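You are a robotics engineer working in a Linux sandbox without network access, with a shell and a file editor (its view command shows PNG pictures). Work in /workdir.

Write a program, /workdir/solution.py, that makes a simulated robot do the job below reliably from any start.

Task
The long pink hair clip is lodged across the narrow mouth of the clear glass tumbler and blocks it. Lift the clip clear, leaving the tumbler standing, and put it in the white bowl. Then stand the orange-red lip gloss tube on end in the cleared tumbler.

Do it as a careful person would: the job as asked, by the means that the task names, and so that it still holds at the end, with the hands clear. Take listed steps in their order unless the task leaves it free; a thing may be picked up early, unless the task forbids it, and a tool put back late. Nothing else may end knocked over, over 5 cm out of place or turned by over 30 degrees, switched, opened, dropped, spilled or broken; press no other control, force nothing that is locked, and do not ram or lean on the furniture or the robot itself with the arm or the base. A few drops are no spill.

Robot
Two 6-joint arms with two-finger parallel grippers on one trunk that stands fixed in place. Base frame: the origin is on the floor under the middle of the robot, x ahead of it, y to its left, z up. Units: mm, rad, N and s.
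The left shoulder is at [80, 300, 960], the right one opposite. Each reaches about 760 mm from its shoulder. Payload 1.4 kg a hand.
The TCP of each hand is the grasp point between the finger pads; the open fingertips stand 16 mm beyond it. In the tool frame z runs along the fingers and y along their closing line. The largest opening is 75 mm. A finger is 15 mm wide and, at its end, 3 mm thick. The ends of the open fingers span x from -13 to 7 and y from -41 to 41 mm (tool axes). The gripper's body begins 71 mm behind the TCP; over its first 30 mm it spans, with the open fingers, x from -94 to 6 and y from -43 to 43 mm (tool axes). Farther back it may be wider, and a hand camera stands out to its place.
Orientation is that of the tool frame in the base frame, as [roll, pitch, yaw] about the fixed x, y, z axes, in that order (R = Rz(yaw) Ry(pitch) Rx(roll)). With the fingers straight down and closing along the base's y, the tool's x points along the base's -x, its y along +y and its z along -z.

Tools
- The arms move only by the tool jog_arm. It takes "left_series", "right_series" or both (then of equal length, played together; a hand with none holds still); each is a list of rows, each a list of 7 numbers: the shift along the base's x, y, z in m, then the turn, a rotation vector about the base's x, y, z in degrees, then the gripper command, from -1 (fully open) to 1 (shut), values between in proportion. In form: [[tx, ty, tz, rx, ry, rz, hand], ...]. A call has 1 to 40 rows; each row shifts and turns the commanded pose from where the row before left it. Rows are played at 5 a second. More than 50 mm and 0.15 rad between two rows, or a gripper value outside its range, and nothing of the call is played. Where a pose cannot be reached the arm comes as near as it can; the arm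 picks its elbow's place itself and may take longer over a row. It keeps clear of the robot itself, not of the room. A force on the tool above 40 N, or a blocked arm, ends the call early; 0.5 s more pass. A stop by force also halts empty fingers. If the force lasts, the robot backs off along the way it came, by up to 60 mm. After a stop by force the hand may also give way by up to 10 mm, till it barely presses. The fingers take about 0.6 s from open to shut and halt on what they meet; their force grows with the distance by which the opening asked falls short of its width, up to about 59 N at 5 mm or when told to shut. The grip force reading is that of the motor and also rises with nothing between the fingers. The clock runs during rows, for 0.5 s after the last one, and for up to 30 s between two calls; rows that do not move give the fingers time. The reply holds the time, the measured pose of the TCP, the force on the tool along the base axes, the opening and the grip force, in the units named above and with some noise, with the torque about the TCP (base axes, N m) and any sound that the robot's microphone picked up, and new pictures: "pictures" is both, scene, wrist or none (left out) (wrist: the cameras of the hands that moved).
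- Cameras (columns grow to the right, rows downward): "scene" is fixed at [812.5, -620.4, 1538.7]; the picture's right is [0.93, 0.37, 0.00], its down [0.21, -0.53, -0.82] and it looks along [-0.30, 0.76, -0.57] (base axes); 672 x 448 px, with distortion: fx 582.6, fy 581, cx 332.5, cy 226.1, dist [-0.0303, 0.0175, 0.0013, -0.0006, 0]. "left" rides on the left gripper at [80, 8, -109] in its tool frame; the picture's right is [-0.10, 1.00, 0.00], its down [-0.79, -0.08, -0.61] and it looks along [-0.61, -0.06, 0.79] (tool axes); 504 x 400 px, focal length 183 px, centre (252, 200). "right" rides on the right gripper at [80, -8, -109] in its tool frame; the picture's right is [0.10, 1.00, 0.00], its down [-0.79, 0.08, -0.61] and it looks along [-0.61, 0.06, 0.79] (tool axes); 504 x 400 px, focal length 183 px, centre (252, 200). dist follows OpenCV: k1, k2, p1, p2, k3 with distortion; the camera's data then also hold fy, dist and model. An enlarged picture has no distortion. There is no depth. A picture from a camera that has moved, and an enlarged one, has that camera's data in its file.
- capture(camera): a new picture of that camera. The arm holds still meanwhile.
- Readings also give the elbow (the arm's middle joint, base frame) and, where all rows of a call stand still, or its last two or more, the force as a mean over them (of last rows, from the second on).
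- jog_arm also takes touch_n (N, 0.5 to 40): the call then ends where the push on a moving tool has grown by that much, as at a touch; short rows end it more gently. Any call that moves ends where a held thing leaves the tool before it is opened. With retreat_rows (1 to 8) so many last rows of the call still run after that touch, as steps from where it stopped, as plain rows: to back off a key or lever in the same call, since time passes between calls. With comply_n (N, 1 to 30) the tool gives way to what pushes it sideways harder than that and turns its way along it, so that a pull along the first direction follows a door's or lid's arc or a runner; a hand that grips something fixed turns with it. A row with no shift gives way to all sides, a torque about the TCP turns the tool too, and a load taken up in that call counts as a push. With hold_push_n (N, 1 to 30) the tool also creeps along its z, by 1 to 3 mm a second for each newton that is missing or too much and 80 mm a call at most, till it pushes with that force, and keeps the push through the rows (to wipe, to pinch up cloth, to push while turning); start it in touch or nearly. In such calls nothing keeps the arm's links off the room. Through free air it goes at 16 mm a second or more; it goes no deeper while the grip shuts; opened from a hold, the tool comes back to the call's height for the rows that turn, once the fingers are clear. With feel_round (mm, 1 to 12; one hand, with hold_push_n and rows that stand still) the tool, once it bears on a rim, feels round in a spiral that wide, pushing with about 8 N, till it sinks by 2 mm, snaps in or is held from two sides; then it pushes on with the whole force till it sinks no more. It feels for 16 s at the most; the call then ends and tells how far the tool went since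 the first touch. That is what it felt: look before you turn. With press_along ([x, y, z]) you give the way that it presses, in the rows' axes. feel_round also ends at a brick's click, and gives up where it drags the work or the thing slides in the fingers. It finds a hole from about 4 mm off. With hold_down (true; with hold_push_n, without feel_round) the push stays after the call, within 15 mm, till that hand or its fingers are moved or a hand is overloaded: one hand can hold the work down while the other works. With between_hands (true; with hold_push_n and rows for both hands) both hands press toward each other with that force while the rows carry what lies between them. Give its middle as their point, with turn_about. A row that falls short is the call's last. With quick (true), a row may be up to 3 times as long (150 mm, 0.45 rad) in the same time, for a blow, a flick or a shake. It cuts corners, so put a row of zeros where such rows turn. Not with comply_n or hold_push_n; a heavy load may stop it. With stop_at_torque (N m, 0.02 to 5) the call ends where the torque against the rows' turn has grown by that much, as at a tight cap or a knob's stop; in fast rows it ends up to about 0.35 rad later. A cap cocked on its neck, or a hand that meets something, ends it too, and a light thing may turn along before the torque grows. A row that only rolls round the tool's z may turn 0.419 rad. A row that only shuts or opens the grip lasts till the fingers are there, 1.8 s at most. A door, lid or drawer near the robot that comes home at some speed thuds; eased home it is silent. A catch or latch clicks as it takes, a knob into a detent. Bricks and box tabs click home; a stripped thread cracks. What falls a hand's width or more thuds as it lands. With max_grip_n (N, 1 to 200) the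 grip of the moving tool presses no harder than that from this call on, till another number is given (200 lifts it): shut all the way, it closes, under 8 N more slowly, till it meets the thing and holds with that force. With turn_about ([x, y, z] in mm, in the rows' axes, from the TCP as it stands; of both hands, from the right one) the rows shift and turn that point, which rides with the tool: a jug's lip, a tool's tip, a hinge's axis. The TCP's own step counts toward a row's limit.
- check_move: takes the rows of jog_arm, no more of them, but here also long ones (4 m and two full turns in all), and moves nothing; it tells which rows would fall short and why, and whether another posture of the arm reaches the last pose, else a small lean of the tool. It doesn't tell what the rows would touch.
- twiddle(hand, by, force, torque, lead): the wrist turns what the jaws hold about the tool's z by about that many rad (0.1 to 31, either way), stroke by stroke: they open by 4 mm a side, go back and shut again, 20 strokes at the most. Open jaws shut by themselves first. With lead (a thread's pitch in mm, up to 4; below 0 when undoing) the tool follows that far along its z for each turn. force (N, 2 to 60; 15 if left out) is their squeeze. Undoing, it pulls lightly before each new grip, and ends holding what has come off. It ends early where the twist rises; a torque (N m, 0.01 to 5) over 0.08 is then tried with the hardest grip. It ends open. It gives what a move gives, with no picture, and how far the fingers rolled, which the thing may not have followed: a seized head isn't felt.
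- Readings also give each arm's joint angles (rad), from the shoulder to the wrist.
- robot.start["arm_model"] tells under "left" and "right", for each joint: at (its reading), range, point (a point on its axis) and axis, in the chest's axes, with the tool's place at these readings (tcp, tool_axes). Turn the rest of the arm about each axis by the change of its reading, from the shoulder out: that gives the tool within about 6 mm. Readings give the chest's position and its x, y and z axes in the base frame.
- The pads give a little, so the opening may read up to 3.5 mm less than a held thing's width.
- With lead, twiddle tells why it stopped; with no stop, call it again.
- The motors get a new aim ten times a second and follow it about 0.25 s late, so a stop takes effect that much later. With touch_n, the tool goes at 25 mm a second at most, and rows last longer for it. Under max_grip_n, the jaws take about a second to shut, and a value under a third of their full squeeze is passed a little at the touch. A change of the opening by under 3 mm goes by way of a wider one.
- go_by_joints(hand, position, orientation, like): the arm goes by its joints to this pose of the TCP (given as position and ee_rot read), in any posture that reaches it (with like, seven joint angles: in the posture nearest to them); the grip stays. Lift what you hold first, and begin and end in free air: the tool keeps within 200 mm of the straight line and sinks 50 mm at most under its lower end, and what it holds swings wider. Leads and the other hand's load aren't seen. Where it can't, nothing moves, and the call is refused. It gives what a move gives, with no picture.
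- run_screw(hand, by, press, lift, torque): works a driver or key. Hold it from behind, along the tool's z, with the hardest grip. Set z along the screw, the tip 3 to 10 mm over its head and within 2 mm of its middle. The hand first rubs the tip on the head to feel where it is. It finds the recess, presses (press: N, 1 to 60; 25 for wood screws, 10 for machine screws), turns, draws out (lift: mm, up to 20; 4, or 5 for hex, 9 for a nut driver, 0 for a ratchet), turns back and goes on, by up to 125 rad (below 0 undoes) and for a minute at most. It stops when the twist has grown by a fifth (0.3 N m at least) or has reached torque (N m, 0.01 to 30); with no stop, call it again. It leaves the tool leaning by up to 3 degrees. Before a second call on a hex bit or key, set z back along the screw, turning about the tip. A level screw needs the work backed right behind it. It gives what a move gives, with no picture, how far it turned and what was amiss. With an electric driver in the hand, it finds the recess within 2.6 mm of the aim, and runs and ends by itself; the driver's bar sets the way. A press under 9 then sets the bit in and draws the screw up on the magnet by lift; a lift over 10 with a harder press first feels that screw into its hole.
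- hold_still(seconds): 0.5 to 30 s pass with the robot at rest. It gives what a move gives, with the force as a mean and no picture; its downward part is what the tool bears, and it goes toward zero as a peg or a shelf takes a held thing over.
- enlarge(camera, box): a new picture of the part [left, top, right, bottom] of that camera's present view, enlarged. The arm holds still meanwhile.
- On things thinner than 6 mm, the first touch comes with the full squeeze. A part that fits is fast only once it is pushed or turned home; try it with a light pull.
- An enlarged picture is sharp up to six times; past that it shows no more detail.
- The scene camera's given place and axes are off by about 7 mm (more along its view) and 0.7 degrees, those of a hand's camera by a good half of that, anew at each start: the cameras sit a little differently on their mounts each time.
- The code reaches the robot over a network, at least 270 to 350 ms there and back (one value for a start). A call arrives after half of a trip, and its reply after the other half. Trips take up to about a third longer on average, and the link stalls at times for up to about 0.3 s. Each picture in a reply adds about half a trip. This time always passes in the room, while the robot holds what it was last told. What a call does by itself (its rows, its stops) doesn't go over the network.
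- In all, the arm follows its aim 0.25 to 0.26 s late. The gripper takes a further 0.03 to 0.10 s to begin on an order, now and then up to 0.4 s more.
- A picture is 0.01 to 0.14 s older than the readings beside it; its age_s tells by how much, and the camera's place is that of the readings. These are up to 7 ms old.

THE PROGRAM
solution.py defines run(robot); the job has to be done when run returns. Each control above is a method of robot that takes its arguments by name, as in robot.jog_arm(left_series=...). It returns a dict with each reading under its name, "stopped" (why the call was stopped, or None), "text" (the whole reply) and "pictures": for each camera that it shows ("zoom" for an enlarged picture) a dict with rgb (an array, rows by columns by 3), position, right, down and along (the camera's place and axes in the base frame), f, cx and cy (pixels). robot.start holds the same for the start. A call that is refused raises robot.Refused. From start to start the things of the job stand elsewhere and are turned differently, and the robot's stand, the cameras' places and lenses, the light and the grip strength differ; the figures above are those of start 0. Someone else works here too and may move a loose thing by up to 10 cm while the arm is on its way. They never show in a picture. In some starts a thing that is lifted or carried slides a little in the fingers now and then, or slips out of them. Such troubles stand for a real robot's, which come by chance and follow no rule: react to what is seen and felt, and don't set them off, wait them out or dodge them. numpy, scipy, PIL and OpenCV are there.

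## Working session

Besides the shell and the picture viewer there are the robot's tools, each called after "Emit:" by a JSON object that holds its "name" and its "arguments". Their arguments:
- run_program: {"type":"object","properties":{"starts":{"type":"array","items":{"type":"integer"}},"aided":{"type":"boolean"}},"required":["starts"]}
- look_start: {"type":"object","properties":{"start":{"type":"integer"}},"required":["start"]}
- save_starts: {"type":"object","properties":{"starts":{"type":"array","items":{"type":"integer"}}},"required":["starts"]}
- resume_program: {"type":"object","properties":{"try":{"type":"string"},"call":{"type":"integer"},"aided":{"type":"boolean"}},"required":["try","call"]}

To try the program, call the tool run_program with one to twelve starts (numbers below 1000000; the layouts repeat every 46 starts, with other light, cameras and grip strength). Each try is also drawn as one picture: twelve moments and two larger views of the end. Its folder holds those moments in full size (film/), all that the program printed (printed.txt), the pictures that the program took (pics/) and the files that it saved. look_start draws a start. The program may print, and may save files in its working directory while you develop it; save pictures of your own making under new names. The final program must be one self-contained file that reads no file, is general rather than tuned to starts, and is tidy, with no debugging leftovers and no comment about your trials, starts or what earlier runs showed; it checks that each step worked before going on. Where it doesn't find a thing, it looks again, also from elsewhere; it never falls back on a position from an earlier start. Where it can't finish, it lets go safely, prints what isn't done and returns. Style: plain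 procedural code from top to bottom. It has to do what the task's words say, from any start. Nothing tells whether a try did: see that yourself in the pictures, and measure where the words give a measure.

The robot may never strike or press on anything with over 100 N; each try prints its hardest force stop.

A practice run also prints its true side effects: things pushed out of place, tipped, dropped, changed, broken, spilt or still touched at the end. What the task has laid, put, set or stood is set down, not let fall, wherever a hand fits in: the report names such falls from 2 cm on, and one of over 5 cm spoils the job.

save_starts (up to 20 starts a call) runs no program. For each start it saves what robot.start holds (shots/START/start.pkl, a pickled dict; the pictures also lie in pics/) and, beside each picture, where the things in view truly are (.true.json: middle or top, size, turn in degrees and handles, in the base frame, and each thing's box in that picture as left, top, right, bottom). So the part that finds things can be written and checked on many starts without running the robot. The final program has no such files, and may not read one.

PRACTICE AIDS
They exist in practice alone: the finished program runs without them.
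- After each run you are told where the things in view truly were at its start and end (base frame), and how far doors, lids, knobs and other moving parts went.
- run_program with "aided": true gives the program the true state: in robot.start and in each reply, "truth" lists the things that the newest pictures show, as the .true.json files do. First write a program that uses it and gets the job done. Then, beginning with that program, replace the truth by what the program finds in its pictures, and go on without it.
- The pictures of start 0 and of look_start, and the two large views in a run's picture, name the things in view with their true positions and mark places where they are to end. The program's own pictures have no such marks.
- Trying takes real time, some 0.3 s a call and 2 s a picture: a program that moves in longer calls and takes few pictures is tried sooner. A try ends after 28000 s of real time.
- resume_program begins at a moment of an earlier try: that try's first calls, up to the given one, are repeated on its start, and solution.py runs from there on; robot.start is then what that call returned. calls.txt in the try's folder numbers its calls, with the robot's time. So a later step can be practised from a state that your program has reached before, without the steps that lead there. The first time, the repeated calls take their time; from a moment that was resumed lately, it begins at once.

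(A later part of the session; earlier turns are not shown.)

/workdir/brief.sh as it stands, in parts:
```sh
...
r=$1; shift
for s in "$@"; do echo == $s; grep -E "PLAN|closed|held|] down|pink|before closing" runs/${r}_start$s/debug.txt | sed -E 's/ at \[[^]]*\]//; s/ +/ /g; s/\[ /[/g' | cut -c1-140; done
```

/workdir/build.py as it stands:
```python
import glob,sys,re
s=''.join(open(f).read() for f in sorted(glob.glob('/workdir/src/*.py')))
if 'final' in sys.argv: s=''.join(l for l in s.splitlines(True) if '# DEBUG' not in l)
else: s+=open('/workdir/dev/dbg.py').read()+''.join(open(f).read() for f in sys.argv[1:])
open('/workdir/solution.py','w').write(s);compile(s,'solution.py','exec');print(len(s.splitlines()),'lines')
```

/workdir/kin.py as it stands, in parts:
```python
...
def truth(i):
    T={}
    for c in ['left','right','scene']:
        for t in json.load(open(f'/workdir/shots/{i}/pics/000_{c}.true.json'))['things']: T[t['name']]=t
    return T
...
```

```bash
cd /workdir && cat /tmp/after.txt; python3 - <<'E'
from kin import truth
import numpy as np
for i in range(46):
    T=truth(i)
    ks=[k for k in T if 'bowl' in k]
    if i==0: print(T)
E
```

```text
[51760, 49680] 1.544344425201416
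0 left 6.3 w44 [  0. -11.  14.] skew 0 tilt  65 side   0 bend  42 | tilt  43 side   0 bend  51 [  0. -22.] h43 1s
1 left 10.8 w44 [-0. 11. 12.] skew -0 tilt  75 side   0 bend  84 | tilt  63 side   0 bend  38 [ 0. 12.] h51 1s
2 left 1.5 w44 [ 0. -0.  3.] skew -0 tilt  25 side   0 bend  44 | tilt  47 side   0 bend  81 [  0. -22.] h43 3s
3 left 2.7 w44 [-0.  0.  3.] skew 0 tilt  25 side   0 bend  56 | tilt  56 side   0 bend  39 [ 0. 31.] h49 3s
4 left 11.4 w44 [  0. -11.  12.] skew 0 tilt  75 side   0 bend  73 | tilt  63 side   0 bend  30 [  0. -12.] h51 1s
5 left 1.3 w44 [ 0. -0.  3.] skew -0 tilt  25 side   0 bend  66 | tilt  47 side   0 bend  50 [  0. -22.] h43 1s
6 left 1.4 w42 [ 0. -0.  4.] skew -0 tilt  17 side  -7 bend  63 | tilt  37 side   0 bend  70 [  0. -22.] h43 2s
7 left 2.2 w45 [1. 0. 5.] skew 0 tilt  26 side  -7 bend  40 | tilt  47 side   0 bend  57 [ 0. 22.] h43 2s
8 left 5.3 w44 [  0. -11.   7.] skew 0 tilt  45 side   0 bend  75 | tilt  57 side   0 bend  33 [ 0. 12.] h51 1s
9 left 5.2 w50 [ 1. -0. 16.] skew -0 tilt  38 side  30 bend  37 | tilt  56 side   0 bend  43 [  0. -31.] h42 1s
10 left 7.9 w44 [-0. 11. 12.] skew -0 tilt  75 side   0 bend  28 | tilt  44 side   0 bend  45 [ 0. 31.] h42 1s
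11 left 6.7 w40 [ 3. -0. 12.] skew -0 tilt  41 side -22 bend  46 | tilt  59 side  14 bend  30 [ 14. -22.] h53 1s
12 left 3.2 w48 [ 3. -0.  9.] skew -0 tilt  33 side  23 bend  49 | tilt  47 side   0 bend  63 [  0. -22.] h43 2s
13 left 20.8 w50 [-2. -0. 20.] skew 0 tilt  55 side -45 bend  37 | tilt  64 side  28 bend  25 [-28.  22.] h54 1s
14 left 1.7 w42 [ 0. -0.  4.] skew 0 tilt  26 side   8 bend  49 | tilt  47 side   0 bend  77 [ 0. 22.] h43 2s
15 left 11.8 w44 [-0. 11. 12.] skew -0 tilt  75 side   0 bend  65 | tilt  63 side   0 bend  25 [ 0. 12.] h51 2s
16 left 31.1 w48 [10.  0. 21.] skew 0 tilt  63 side  60 bend  23 | tilt  63 side -25 bend  25 [25. 31.] h57 1s
17 left 4.1 w42 [ 0. -0.  4.] skew 0 tilt  36 side   8 bend  85 | tilt  57 side   0 bend  28 [ 0. 22.] h50 1s
18 left 6.6 w41 [ 1. -0. 10.] skew -0 tilt  47 side -15 bend  39 | tilt  57 side   0 bend  23 [  0. -12.] h51 1s
19 left 8.3 w44 [-0. 11. 18.] skew -0 tilt  35 side   0 bend  64 | tilt  59 side -14 bend  32 [-14. -22.] h53 1s
20 left 2.7 w44 [-0.  0.  3.] skew 0 tilt  25 side   0 bend  57 | tilt  56 side   0 bend  42 [ 0. 31.] h49 1s
21 left 1.3 w44 [ 0. -0.  3.] skew -0 tilt  25 side   0 bend  67 | tilt  47 side   0 bend  54 [  0. -22.] h43 1s
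22 left 2.1 w44 [-0.  0.  3.] skew 0 tilt  25 side   0 bend  41 | tilt  47 side   0 bend  71 [ 0. 22.] h43 2s
23 left 1.6 w42 [ 0. -0.  4.] skew 0 tilt  36 side   8 bend  45 | tilt  13 side   0 bend  55 [  0. -22.] h43 2s
24 left 7.2 w42 [ 4. -0. 15.] skew 0 tilt  49 side  38 bend  35 | tilt  57 side   0 bend  71 [ 0. 22.] h43 2s
25 left 1.7 w44 [-0.  0.  3.] skew 0 tilt  25 side   0 bend  43 | tilt  47 side   0 bend  69 [ 0. 22.] h43 2s
26 left 4.1 w50 [ 3. -0. 12.] skew -0 tilt  38 side  30 bend  41 | tilt  47 side   0 bend  43 [  0. -22.] h43 1s
27 left 12.6 w42 [ 2. -0. 14.] skew -0 tilt  63 side -37 bend  29 | tilt  43 side   0 bend  47 [ 0. 12.] h51 1s
28 left 2.3 w44 [ 0. -0.  3.] skew -0 tilt  25 side   0 bend  52 | tilt  56 side   0 bend  43 [  0. -31.] h49 1s
29 left 4.1 w41 [ 1. -0.  9.] skew 0 tilt  38 side  30 bend  45 | tilt  47 side   0 bend  55 [ 0. 22.] h43 1s
30 left 4.6 w42 [ 1. -0.  8.] skew -0 tilt  45 side  -7 bend  45 | tilt  57 side   0 bend  40 [  0. -12.] h51 1s
31 left 1.6 w44 [-0.  0.  3.] skew 0 tilt  25 side   0 bend  73 | tilt  47 side   0 bend  73 [ 0. 22.] h43 2s
32 left 13.8 w46 [ 6. -0. 16.] skew -7 tilt  58 side -45 bend  33 | tilt  57 side   0 bend  75 [  0. -22.] h43 2s
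33 left 3.7 w41 [ 1. -0.  9.] skew -0 tilt  33 side -30 bend  38 | tilt  37 side   0 bend  49 [  0. -22.] h43 2s
34 left 1.8 w44 [ 0. -0.  3.] skew -0 tilt  35 side   0 bend  59 | tilt  13 side   0 bend  42 [ 0. 22.] h43 2s
35 left 3.3 w45 [1. 0. 8.] skew -0 tilt  45 side   8 bend  51 | tilt  23 side   0 bend  39 [ 0. 22.] h43 2s
36 left 5.0 w50 [ 3. -0. 11.] skew 0 tilt  45 side -30 bend  39 | tilt  47 side   0 bend  44 [ 0. 12.] h51 2s
37 left 1.4 w42 [ 0. -0.  4.] skew -0 tilt  26 side  -7 bend  60 | tilt  47 side   0 bend  46 [  0. -22.] h43 2s
38 left 10.6 w41 [ 2. -0. 11.] skew -0 tilt  38 side -15 bend  68 | tilt  64 side -28 bend  24 [-28. -22.] h54 2s
39 left 3.0 w41 [ 0. -0.  6.] skew -0 tilt  29 side -15 bend  55 | tilt  56 side   0 bend  45 [  0. -31.] h49 1s
{'banana hair clip': {'name': 'banana hair clip', 'centre': [720.0, 285.0, 922.0], 'size': [22.0, 92.0, 19.0], 'yaw': -56.0, 'tilt': 0, 'foot_top_z': [912.0, 931.0], 'box': [440, 232, 491, 249]}, 'mixing dish': {'name': 'mixing dish', 'centre': [586.0, -12.0, 843.0], 'size': [104.0, 101.0, 46.0], 'yaw': -167.0, 'tilt': 0, 'foot_top_z': [820.0, 866.0], 'box': [309, 329, 375, 385]}, 'lip gloss tube': {'name': 'lip gloss tube', 'centre': [690.0, -70.0, 850.0], 'size': [27.0, 27.0, 60.0], 'yaw': -180.0, 'tilt': 0, 'foot_top_z': [820.0, 880.0], 'box': [384, 409, 403, 426]}, 'tumbler': {'name': 'tumbler', 'centre': [716.0, 282.0, 866.0], 'size': [80.0, 78.0, 92.0], 'yaw': -56.0, 'tilt': 0, 'foot_top_z': [820.0, 912.0], 'box': [440, 232, 486, 294]}, 'fitness watch': {'name': 'fitness watch', 'centre': [655.0, -225.0, 829.0], 'size': [228.0, 34.0, 17.0], 'yaw': -120.0, 'tilt': 0, 'foot_top_z': [821.0, 838.0], 'box': [383, 451, 399, 456]}, 'shallow vanity drawer': {'name': 'shallow vanity drawer', 'centre': [654.0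, -294.0, 687.0], 'handles': [[453.0, -294.0, 701.0]], 'moves': 'slides', 'axis': [-1.0, 0.0, 0.0], 'now': 0.0, 'shut_open': [0.0, 330.0]}, 'end vanity drawer': {'name': 'end vanity drawer', 'centre': [653.0, 342.0, 687.0], 'handles': [[453.0, 342.0, 702.0]], 'moves': 'slides', 'axis': [-1.0, 0.0, 0.0], 'now': 0.0, 'shut_open': [0.0, 330.0]}, 'banana hair clip clasp': {'name': 'banana hair clip clasp', 'centre': [721.0, 279.0, 932.0], 'handles': [[684.0, 260.0, 920.0]], 'moves': 'turns', 'axis': [-0.56, 0.83, 0.0], 'pivot': [757.0, 309.0, 918.0], 'now': -0.0, 'shut_open': [0.0, 100.0], 'box': [445, 226, 492, 243]}, 'watch cord': {'name': 'watch cord', 'centre': [741.0, -284.0, 877.0], 'corners': [[955.0, -258.0, 1127.0], [955.0, -258.0, 1127.0], [589.0, -225.0, 822.0], [541.0, -348.0, 822.0]], 'top_z': 1127.0, 'box': [648, 453, 664, 455]}, 'lip gloss tube cap': {'name': 'lip gloss tube cap', 'centre': [690.0, -70.0, 890.0], 'size': [28.0, 28.0, 96.0], 'yaw': -180.0, 'tilt': 0, 'foot_top_z': [842.0, 938.0], 'box': [385, 358, 408, 417]}, 'soap bar': {'name': 'soap bar', 'centre': [745.0, -426.0, 834.0], 'size': [92.0, 60.0, 28.0], 'yaw': -72.0, 'tilt': 0, 'foot_top_z': [820.0, 848.0]}, 'blush case lid': {'name': 'blush case lid', 'centre': [776.0, -285.0, 868.0], 'handles': [[743.0, -291.0, 863.0]], 'moves': 'turns', 'axis': [-0.17, 0.98, 0.0], 'pivot': [808.0, -279.0, 861.0], 'now': -0.0, 'shut_open': [0.0, 110.0]}, 'blush case': {'name': 'blush case', 'centre': [776.0, -285.0, 853.0], 'size': [86.0, 66.0, 17.0], 'yaw': -80.0, 'tilt': 0, 'foot_top_z': [844.0, 861.0]}, 'balm tin lid': {'name': 'balm tin lid', 'centre': [778.0, -284.0, 838.0], 'size': [77.0, 77.0, 12.0], 'yaw': -120.0, 'tilt': 0, 'foot_top_z': [832.0, 844.0]}, 'balm tin': {'name': 'balm tin', 'centre': [778.0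, -284.0, 830.0], 'size': [76.0, 74.0, 20.0], 'yaw': -120.0, 'tilt': 0, 'foot_top_z': [820.0, 840.0]}, 'dark hair ribbon': {'name': 'dark hair ribbon', 'centre': [237.0, 655.0, 1053.0], 'corners': [[261.0, 636.0, 1166.0], [259.0, 686.0, 1078.0], [230.0, 684.0, 1069.0], [210.0, 640.0, 987.0]], 'top_z': 1176.0, 'own_corners': [[216.0, 639.0, 927.0], [251.0, 641.0, 925.0], [254.0, 682.0, 938.0], [221.0, 668.0, 935.0]], 'lies_open': 0.12, 'box': [290, 23, 317, 125]}}
```

View /workdir/runs/022_start43/film.png

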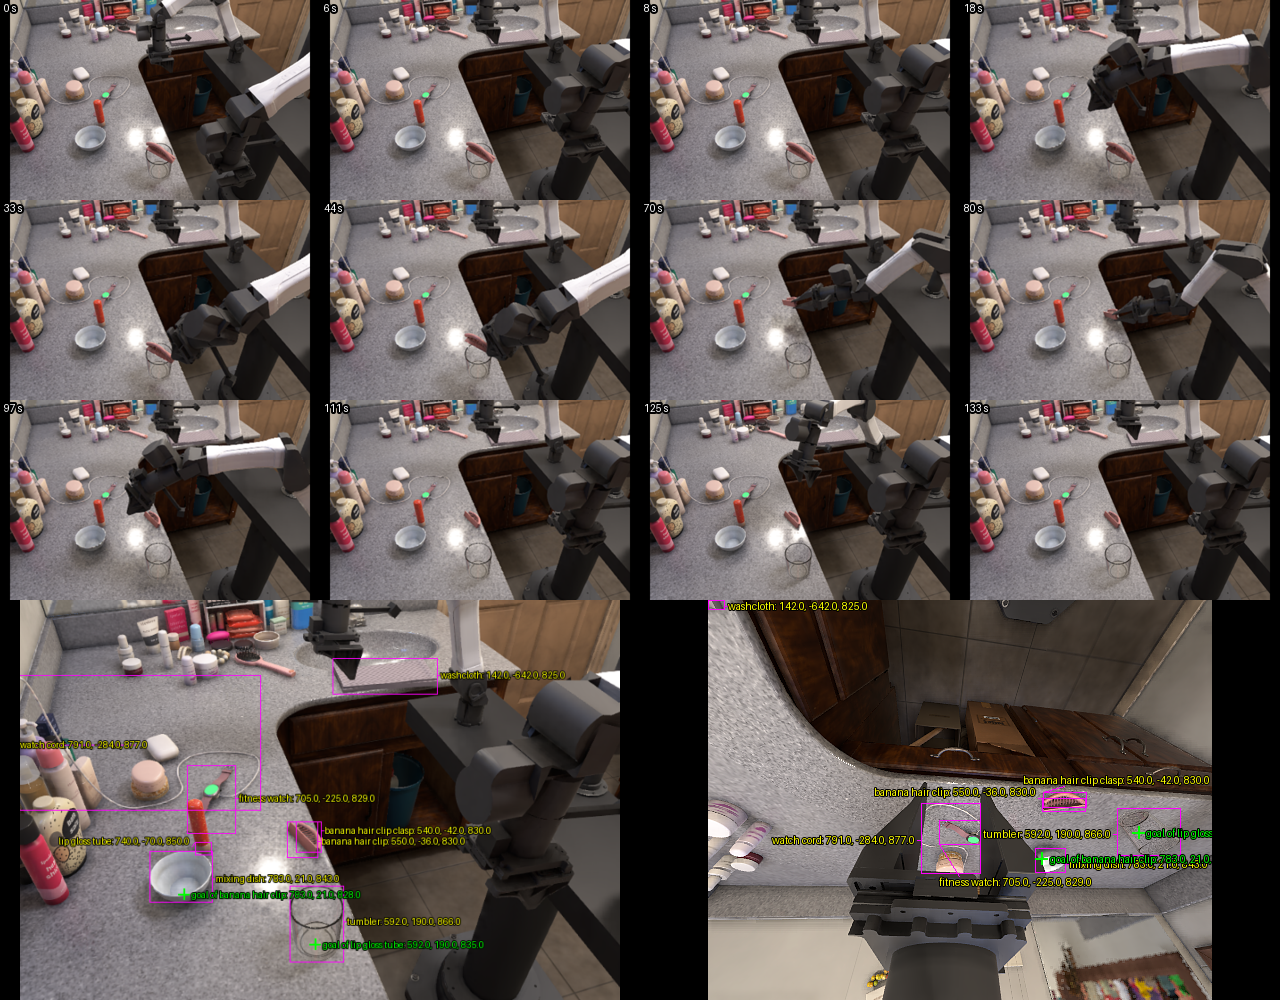

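View /workdir/runs/022_start44/film.png

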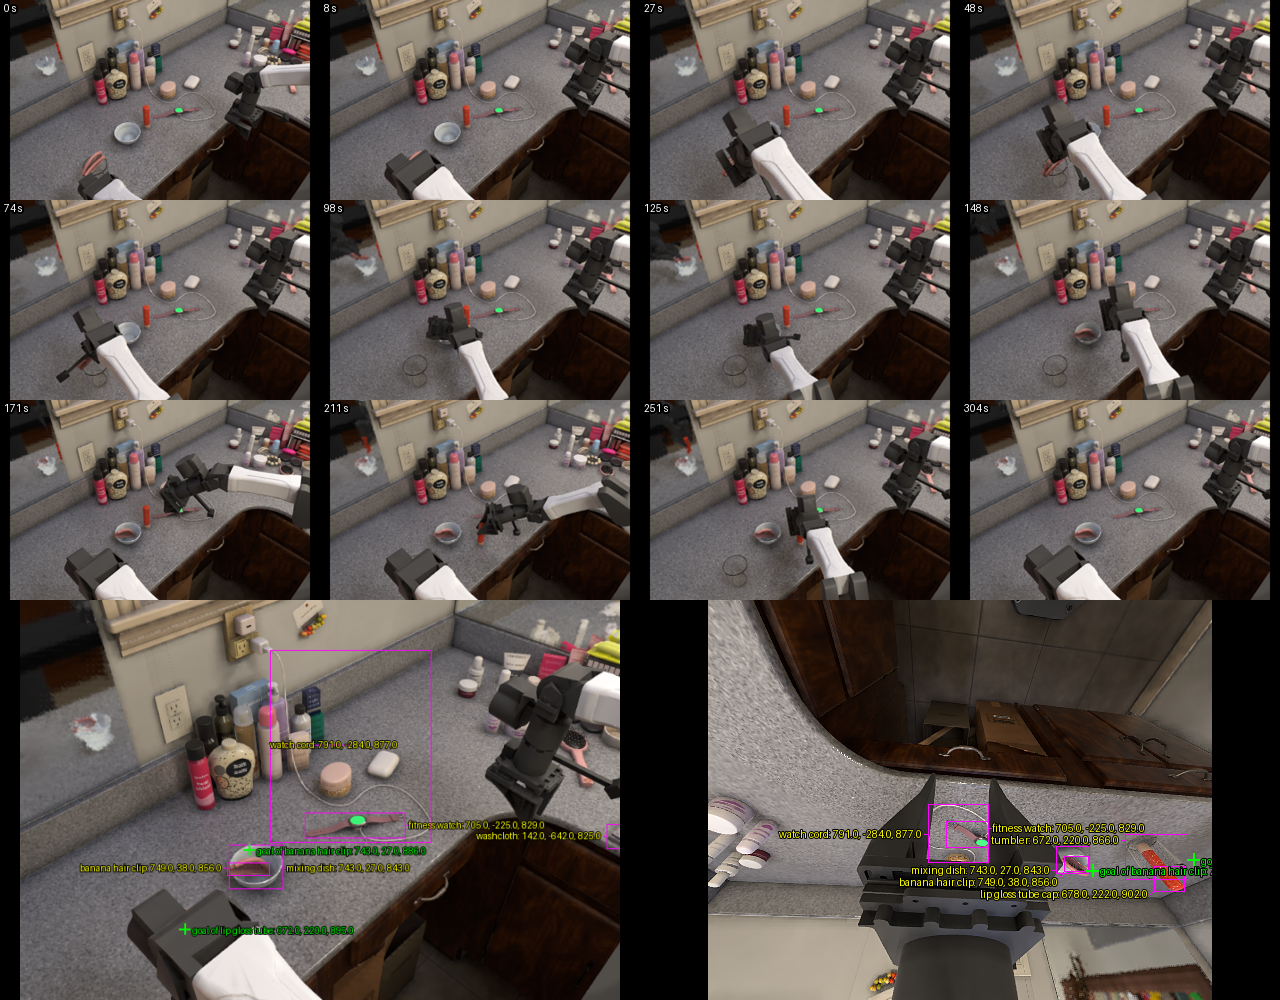

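```bash
cd /workdir && python3 build.py; cat runs/022_start43/calls.txt | sed -n 25,55p | cut -c1-150
```

```text
1884 lines
25 38.5 s jog_arm
26 40.4 s jog_arm
27 42.6 s jog_arm
28 44.3 s jog_arm
29 45.5 s jog_arm
30 45.9 s enlarge
31 53.8 s jog_arm
32 54.2 s enlarge
33 55.7 s jog_arm
34 56.0 s enlarge
35 57.8 s capture
36 60.3 s jog_arm
37 60.7 s enlarge
38 69.7 s jog_arm
39 71.0 s jog_arm
40 71.4 s enlarge
41 75.3 s jog_arm
42 77.0 s jog_arm
43 78.1 s jog_arm
44 79.2 s jog_arm
45 80.4 s jog_arm
46 81.4 s jog_arm
47 82.4 s jog_arm
48 83.5 s jog_arm
49 84.7 s jog_arm
50 86.0 s jog_arm
51 87.2 s jog_arm
52 88.3 s jog_arm
53 90.6 s jog_arm
54 96.8 s jog_arm
55 97.1 s enlarge
```

Emit:
{"name": "run_program", "arguments": {"starts": [43,44], "aided": true}}

```text
start 43: the program ran to its end; ended at 142 s after 74 calls; force stops 0; side effects: none; picture: runs/024_start43/film.png
truly, at the start (base frame, mm): banana hair clip middle [587.0, 196.0, 922.0], turned 39.0 degrees; mixing dish middle [783.0, 21.0, 843.0], turned -90.0 degrees; lip gloss tube middle [740.0, -70.0, 850.0], turned -180.0 degrees; tumbler middle [590.0, 192.0, 866.0], turned 39.0 degrees; banana hair clip clasp middle [592.0, 197.0, 932.0], turned to -0.0 degrees (shut 0.0, open 100.0); fitness watch middle [705.0, -225.0, 829.0], turned -120.0 degrees; charging puck middle [703.0, -228.0, 823.0], turned 180.0 degrees; shallow vanity drawer middle [704.0, -294.0, 687.0], slid to 0.0 (shut 0.0, open 330.0); end vanity drawer middle [703.0, 342.0, 687.0], slid to 0.0 (shut 0.0, open 330.0); watch cord middle [791.0, -284.0, 877.0]; lip gloss tube cap middle [740.0, -70.0, 890.0], turned -180.0 degrees; soap bar middle [795.0, -426.0, 834.0], turned -72.0 degrees; blush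 case lid middle [826.0, -285.0, 868.0], turned to -0.0 degrees (shut 0.0, open 110.0); blush case middle [826.0, -285.0, 853.0], turned -80.0 degrees; washcloth middle [142.0, -642.0, 825.0], its own corners [[290.0, -585.0, 823.0], [10.0, -560.0, 823.0], [8.0, -566.0, 829.0], [287.0, -590.0, 829.0]], 53% lying open; balm tin lid middle [828.0, -284.0, 838.0], turned -120.0 degrees
truly, at the end (base frame, mm): banana hair clip middle [549.0, -34.0, 830.0], turned -151.0 degrees; mixing dish middle [783.0, 21.0, 843.0], turned -90.0 degrees; lip gloss tube middle [740.0, -70.0, 850.0], turned -180.0 degrees; tumbler middle [594.0, 188.0, 866.0], turned 39.0 degrees; banana hair clip clasp middle [540.0, -40.0, 830.0], turned to -0.0 degrees (shut 0.0, open 100.0); fitness watch middle [705.0, -225.0, 829.0], turned -120.0 degrees; washcloth middle [142.0, -642.0, 825.0], its own corners [[290.0, -585.0, 823.0], [10.0, -560.0, 823.0], [8.0, -566.0, 829.0], [287.0, -590.0, 829.0]], 53% lying open; watch cord middle [791.0, -284.0, 877.0]
truly, parts that move: banana hair clip clasp turns from 0 (shut) to 100 (open) degrees: -0 at the start, -0 to -0 on the way, -0 at the end; shallow vanity drawer slides from 0 (shut) to 330 (open) mm: 0 at the start, 0 to 0 on the way, 0 at the end; end vanity drawer slides from 0 (shut) to 330 (open) mm: 0 at the start, 0 to 0 on the way, 0 at the end; blush case lid turns from 0 (shut) to 110 (open) degrees: -0 at the start, -0 to -0 on the way, -0 at the end
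Setting the clip down on the counter.
Stopping: neither hand can take the clip and reach the bowl with it.
Not done: the hair clip is not in the bowl.
Not done: the lip gloss tube does not stand in the tumbler.

start 44: the program ran to its end; ended at 164 s after 78 calls; force stops 0; side effects: none; picture: runs/024_start44/film.png
truly, at the start (base frame, mm): banana hair clip middle [671.0, 225.0, 922.0], turned 12.0 degrees; mixing dish middle [744.0, 29.0, 843.0], turned -95.0 degrees; lip gloss tube middle [740.0, -70.0, 850.0], turned -180.0 degrees; tumbler middle [672.0, 220.0, 866.0], turned 12.0 degrees; banana hair clip clasp middle [676.0, 223.0, 932.0], turned to -0.0 degrees (shut 0.0, open 100.0); fitness watch middle [705.0, -225.0, 829.0], turned -120.0 degrees; shallow vanity drawer middle [704.0, -294.0, 687.0], slid to 0.0 (shut 0.0, open 330.0); end vanity drawer middle [703.0, 342.0, 687.0], slid to 0.0 (shut 0.0, open 330.0); watch cord middle [791.0, -284.0, 877.0]; lip gloss tube cap middle [740.0, -70.0, 890.0], turned -180.0 degrees; soap bar middle [795.0, -426.0, 834.0], turned -72.0 degrees; blush case lid middle [826.0, -285.0, 868.0], turned to -0.0 degrees (shut 0.0, open 110.0); blush case middle [826.0, -285.0, 853.0], turned -80.0 degrees; washcloth middle [142.0, -642.0, 825.0], its own corners [[290.0, -585.0, 823.0], [10.0, -560.0, 823.0], [8.0, -566.0, 829.0], [287.0, -590.0, 829.0]], 53% lying open; balm tin lid middle [828.0, -284.0, 838.0], turned -120.0 degrees; balm tin middle [828.0, -284.0, 830.0], turned -120.0 degrees
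truly, at the end (base frame, mm): banana hair clip middle [589.0, 318.0, 830.0], turned 3.0 degrees; mixing dish middle [744.0, 29.0, 843.0], turned -95.0 degrees; lip gloss tube middle [740.0, -70.0, 850.0], turned -180.0 degrees; tumbler middle [672.0, 220.0, 866.0], turned 12.0 degrees; banana hair clip clasp middle [594.0, 315.0, 840.0], turned to -0.0 degrees (shut 0.0, open 100.0); fitness watch middle [705.0, -225.0, 829.0], turned -120.0 degrees; washcloth middle [142.0, -642.0, 825.0], its own corners [[290.0, -585.0, 823.0], [10.0, -560.0, 823.0], [8.0, -566.0, 829.0], [287.0, -590.0, 829.0]], 53% lying open; watch cord middle [791.0, -284.0, 877.0]
truly, parts that move: banana hair clip clasp turns from 0 (shut) to 100 (open) degrees: -0 at the start, -0 to -0 on the way, -0 at the end; shallow vanity drawer slides from 0 (shut) to 330 (open) mm: 0 at the start, 0 to 0 on the way, 0 at the end; end vanity drawer slides from 0 (shut) to 330 (open) mm: 0 at the start, 0 to 0 on the way, 0 at the end; blush case lid turns from 0 (shut) to 110 (open) degrees: -0 at the start, -0 to -0 on the way, -0 at the end
Setting the clip down on the counter.
Stopping: neither hand can take the clip and reach the bowl with it.
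Not done: the hair clip is not in the bowl.
Not done: the lip gloss tube does not stand in the tumbler.
```

```bash
cd /workdir && for s in 43 44; do echo == $s; grep -vE "  in |  down " runs/024_start$s/debug.txt | sed -E 's/ +/ /g; s/\[ /[/g' | cut -c1-190; done
```

```text
== 43
[4 6s] fit 1 scene bowl 0.46 at [781. 2. 844.] lean 0.0 err [-2. -18.6 0.8] true tilt 0 foot 820.0
[6 6s] fit 2 scene tube 0.94 at [737. -92. 850.] lean 0.0 err [-3.1 -22.3 0.1] true tilt 0 foot 820.0
[8 6s] fit 3 scene clip 0.86 at [580. 181. 921.] lean 0.0 err [-6.5 -14.6 -0.7] true tilt 0 foot 912.0 dyaw -1
[9 6s] fit 4 scene tumbler 0.57 at [584. 178. 866.] lean 0.0 err [-5.5 -13.5 0.1] true tilt 0 foot 820.0
[9 6s] PLAN clip left bowl 20.60 open 35 [0. 47. 7.] tilt 60 side 0 bend 89 | tilt 64 side 59 bend 24 [782. 14. 874.] [59. 31.]
[11 14s] mount left [83.4 9.9 -106.2] 0.90
[13 20s] fit 6 left bowl 0.96 at [790. 12. 843.] lean 0.0 err [7.3 -9.5 0.2] true tilt 0 foot 820.0
[15 24s] fit 8 left clip 0.79 at [596. 193. 923.] lean 0.0 err [9.3 -2.6 0.9] true tilt 0 foot 912.0 dyaw 0
[16 24s] fit 9 left tumbler 0.40 at [598. 190. 867.] lean 0.0 err [8. -2.4 1.4] true tilt 0 foot 820.0
[16 24s] PLAN clip left bowl 22.82 open 35 [0. 46. 8.] tilt 50 side 0 bend 74 | tilt 67 side 59 bend 19 [797. 25. 874.] [59. 31.]
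[18 30s] fit 11 left clip 1.06 at [596. 190. 921.] lean 0.0 err [9.3 -5.7 -1.1] true tilt 0 foot 912.0 dyaw -1
[24 39s] fit 13 left clip 0.98 at [598. 187. 921.] lean 0.0 err [11. -9.3 -0.8] true tilt 0 foot 912.0 dyaw -1
[27 43s] before closing 14 at [598. 187. 921.] lean 0.0 err [10. -9.3 -0.8] true tilt 0 foot 912.0 dyaw 1 off goal [-0.3 1.2 -0.3] [0.1 0.3 0.4]
[28 45s] closed 20.90 21.10
[32 50s] poor fit 15 clip 0.44
[32 50s] held 15 0.44 w 20.70 moved [0. 0. 0.] [0. 0. 0.] at [598. 186. 954.] lean 0.2 err [8.3 -5. -0.6] true tilt 0 foot 945.0 dyaw -0
[32 50s] release cost 9.58
[34 58s] fit 17 left bowl 0.59 at [799. 11. 845.] lean 0.0 err [16. -9.9 1.9] true tilt 0 foot 820.0
[36 60s] held 18 0.85 w 20.70 moved [0.5 1.9 -1.1] [1.1 0.6 -0.4] at [783. 25. 963.] lean 89.3 err [14.7 -4.9 6.1] true tilt 90 foot 924.0 dyaw 1
[36 60s] release cost inf
[39 64s] held 19 0.72 w 20.70 moved [3.6 0. -3.7] [0.9 0.9 1.1] at [782. 29. 965.] lean 90.0 err [13.8 -0.9 8. ] true tilt 90 foot 924.0 dyaw 0
[39 64s] release cost 3.28
[42 75s] held 20 0.82 w 20.70 moved [-3. -0.1 3.3] [-1.1 -0.9 -0.6] at [567. -44. 915.] lean 89.7 err [12.4 -2. 2.9] true tilt 90 foot 879.0 dyaw 1
[42 75s] release cost 2.68
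[51 88s] down 21 at [566. -39. 854.] lean 89.8 err [13.2 -1.4 2.1] true tilt 90 foot 819.0 dyaw 1 off goal [1.6 -0.8 0.6] [-0.4 -0.7 0.1]
[54 92s] released 22 at [566. -39. 854.] lean 89.8 err [19.2 -2.4 12.1] true tilt 120 foot 813.0 dyaw 63
[59 103s] fit 23 left bowl 0.96 at [796. 15. 842.] lean 0.0 err [12.8 -6.1 -0.6] true tilt 0 foot 820.0
[60 103s] pink share left 0.00 at [566. -39. 854.] lean 89.8 err [17.5 -5.5 24.1] true tilt 112 foot 814.0 dyaw 81
[62 106s] poor fit 25 clip 0.30
[64 106s] poor fit 26 clip 0.37
[64 106s] poor fit 27 clip 0.43
[64 106s] poor fit 28 clip 0.40
[64 106s] poor fit 29 clip 0.54
[64 106s] poor fit 30 clip 0.37
[64 106s] fit 31 left clip 0.82 at [551. -37. 836.] lean 107.1 err [2.5 -3.2 5.7] true tilt 112 foot 814.0 dyaw -4
[65 106s] PLAN clip right bowl 29.79 open 69 [12. -21. 17.] tilt 37 side 7 bend 32 | tilt 83 side -78 bend 16 [786. 18. 871.] [0. -12.]
[68 124s] mount right [88.3 -4.6 -110. ] 0.80
[70 128s] fit 34 right bowl 0.99 at [791. 13. 843.] lean 0.0 err [8.2 -7.9 0.5] true tilt 0 foot 820.0
[72 132s] fit 36 right clip 0.98 at [555. -39. 831.] lean 117.0 err [6.1 -5.1 1.2] true tilt 112 foot 814.0 dyaw -1
[73 132s] PLAN none
== 44
[4 7s] fit 1 scene bowl 0.80 at [724. 31. 843.] lean 0.0 err [-20.5 2.1 0.2] true tilt 0 foot 820.0
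[6 7s] fit 2 scene tube 0.92 at [720. -66. 850.] lean 0.0 err [-20.2 4.1 -0. ] true tilt 0 foot 820.0
[8 7s] poor fit 3 clip 0.12
[8 7s] poor fit 4 clip 0.13
[8 7s] poor fit 5 clip 0.12
[8 7s] poor fit 6 clip 0.18
[8 7s] poor fit 7 clip 0.13
[8 7s] poor fit 8 clip 0.15
[9 7s] poor fit 9 clip 0.21
[9 7s] poor fit 10 clip 0.36
[9 7s] poor fit 11 clip 0.29
[9 7s] poor fit 12 clip 0.40
[9 7s] poor fit 13 clip 0.37
[9 7s] poor fit 14 clip 0.33
[10 7s] poor fit 15 clip 0.04
[10 7s] poor fit 16 clip 0.03
[10 7s] poor fit 17 clip 0.03
[10 7s] poor fit 18 clip 0.05
[10 7s] poor fit 19 clip 0.03
[10 7s] poor fit 20 clip 0.04
[13 19s] poor fit 21 clip -0.00
[13 19s] poor fit 22 clip 0.24
[13 19s] poor fit 23 clip -0.00
[13 19s] poor fit 24 clip 0.24
[13 19s] poor fit 25 clip -0.00
[13 19s] poor fit 26 clip 0.28
[15 19s] poor fit 27 clip 0.08
[15 19s] poor fit 28 clip 0.13
[15 19s] poor fit 29 clip 0.12
[15 19s] poor fit 30 clip 0.25
[15 19s] poor fit 31 clip 0.12
[15 19s] poor fit 32 clip 0.16
[16 19s] poor fit 33 clip 0.22
[16 19s] poor fit 34 clip 0.37
[16 19s] poor fit 35 clip 0.30
[16 19s] poor fit 36 clip 0.41
[16 19s] poor fit 37 clip 0.38
[16 19s] poor fit 38 clip 0.33
[17 19s] poor fit 39 clip 0.42
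[17 19s] poor fit 40 clip 0.39
[17 19s] poor fit 41 clip 0.35
[17 19s] poor fit 42 clip 0.34
[17 19s] poor fit 43 clip 0.31
[17 19s] poor fit 44 clip 0.37
[21 33s] fit 45 scene clip 0.88 at [654. 223. 921.] lean 0.0 err [-17. -2. -0.8] true tilt 0 foot 912.0 dyaw -0
[22 33s] fit 46 scene tumbler 0.58 at [654. 219. 866.] lean 0.0 err [-18. -0.9 -0.4] true tilt 0 foot 820.0
[22 33s] PLAN clip left bowl 16.18 open 50 [1. -0. 16.] tilt 38 side 30 bend 44 | tilt 66 side 11 bend 25 [733. 17. 870.] [11. -40.]
[24 42s] mount left [76.5 6.6 -99.3] 0.86
[26 46s] fit 48 left bowl 0.97 at [732. 22. 843.] lean 0.0 err [-11.7 -6.6 0. ] true tilt 0 foot 820.0
[28 49s] fit 50 left clip 0.81 at [660. 227. 921.] lean 0.0 err [-10.8 2.5 -0.5] true tilt 0 foot 912.0 dyaw -0
[29 49s] fit 51 left tumbler 0.42 at [659. 224. 866.] lean 0.0 err [-12.7 3.9 0. ] true tilt 0 foot 820.0
[29 49s] PLAN clip left bowl 17.74 open 50 [1. -11. 16.] tilt 38 side 30 bend 38 | tilt 71 side 23 bend 27 [736. 15. 872.] [23. -40.]
[31 57s] fit 53 left clip 0.87 at [660. 228. 922.] lean 0.0 err [-10.7 3.1 -0.1] true tilt 0 foot 912.0 dyaw -0
[36 64s] fit 55 left clip 0.96 at [660. 226. 920.] lean 0.0 err [-11. 0.5 -2.1] true tilt 0 foot 912.0 dyaw -1
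[41 70s] before closing 56 at [660. 226. 920.] lean 0.0 err [-11. 0.5 -2.1] true tilt 0 foot 912.0 dyaw -1 off goal [-0.2 -0.3 -3.4] [0.1 0.4 -0.4]
[42 73s] closed 20.60 23.40
[46 78s] held 57 0.69 w 20.60 moved [1.5 -0.6 -0.8] [-0. -0.1 0.9] at [656. 226. 963.] lean 30.4 err [-9.2 1.5 1.5] true tilt 42 foot 947.0 dyaw 0
[48 84s] held 58 0.79 w 20.60 moved [-0.7 -1.8 -0.4] [-7.4 -4. 3.4] at [654. 225. 963.] lean 38.6 err [-10.7 1. 2. ] true tilt 42 foot 947.0 dyaw 1
[48 84s] release cost inf
[51 89s] held 59 0.84 w 20.60 moved [-0.3 -0.9 2.7] [-4.5 0.9 1.6] at [655. 224. 960.] lean 43.3 err [-9.9 -0.3 -0.6] true tilt 42 foot 946.0 dyaw 1
[51 89s] release cost 1.89
[54 97s] held 60 0.87 w 20.60 moved [2.1 -0.9 1.8] [-3.4 5.9 1.3] at [564. 318. 910.] lean 49.1 err [-14.6 0.4 -4.4] true tilt 44 foot 888.0 dyaw 3
[54 97s] release cost 1.01
[60 107s] down 60 at [561. 319. 845.] lean 47.9 err [-16.5 0.6 -3.1] true tilt 43 foot 819.0 dyaw 3 off goal [-1.7 -0.3 -4. ] [-0.2 0.6 -0. ]
[62 110s] released 60 at [561. 319. 845.] lean 47.9 err [-27.5 0.6 14.9] true tilt 0 foot 820.0 dyaw 16
[66 118s] fit 61 left bowl 0.98 at [731. 28. 843.] lean 0.0 err [-12.6 -1.2 -0.4] true tilt 0 foot 820.0
[67 118s] pink share left 0.00 at [561. 318. 845.] lean 47.9 err [-28.3 -0.1 14.9] true tilt 0 foot 820.0 dyaw 16
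[69 123s] poor fit 62 clip 0.41
[69 123s] poor fit 63 clip 0.46
[71 123s] poor fit 64 clip 0.37
[71 123s] fit 65 left clip 0.91 at [573. 318. 828.] lean 0.0 err [-16.3 0.3 -1.5] true tilt 0 foot 820.0 dyaw 1
[72 123s] PLAN none
[74 143s] fit 66 left bowl 0.98 at [730. 27. 842.] lean 0.0 err [-14.1 -2.1 -0.9] true tilt 0 foot 820.0
[76 147s] fit 68 left clip 0.86 at [575. 318. 827.] lean 0.0 err [-13.8 -0.3 -2.7] true tilt 0 foot 820.0 dyaw 3
[77 147s] PLAN none
```

```bash
cd /workdir && python3 - <<'E'
from kin import truth
import numpy as np
for i in range(46):
    T=truth(i)
    b=np.array(T['mixing dish']['centre']);c=np.array(T['banana hair clip']['centre']);t=T.get('lip gloss tube',{}).get('centre')
    dl=np.hypot(*(b[:2]-(60,300)));dr=np.hypot(*(b[:2]-(60,-300)))
    if min(dl,dr)>690: print(i,b[:2],'L %.0f R %.0f'%(dl,dr),'clip',c[:2],'%.0f'%np.hypot(*(c[:2]-(60,300))),T['banana hair clip']['yaw'],t)
E
```

```text
1 [735.  55.] L 718 R 763 clip [631. 295.] 571 48.0 [690.0, -120.0, 850.0]
4 [758.  95.] L 727 R 802 clip [611. 337.] 552 -142.0 [690.0, -70.0, 850.0]
13 [732.  76.] L 708 R 770 clip [711. 210.] 657 -11.0 [740.0, -120.0, 850.0]
15 [783. 192.] L 731 R 875 clip [600. 301.] 540 152.0 [740.0, -20.0, 850.0]
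16 [702. -17.] L 716 R 702 clip [775. 112.] 739 -173.0 [740.0, -120.0, 850.0]
19 [722.  85.] L 696 R 766 clip [566. 180.] 520 96.0 [740.0, -70.0, 850.0]
38 [738.  90.] L 710 R 782 clip [529. 259.] 471 167.0 [690.0, -70.0, 850.0]
43 [783.  21.] L 775 R 791 clip [587. 196.] 537 39.0 [740.0, -70.0, 850.0]
44 [744.  29.] L 736 R 759 clip [671. 225.] 616 12.0 [740.0, -70.0, 850.0]
```

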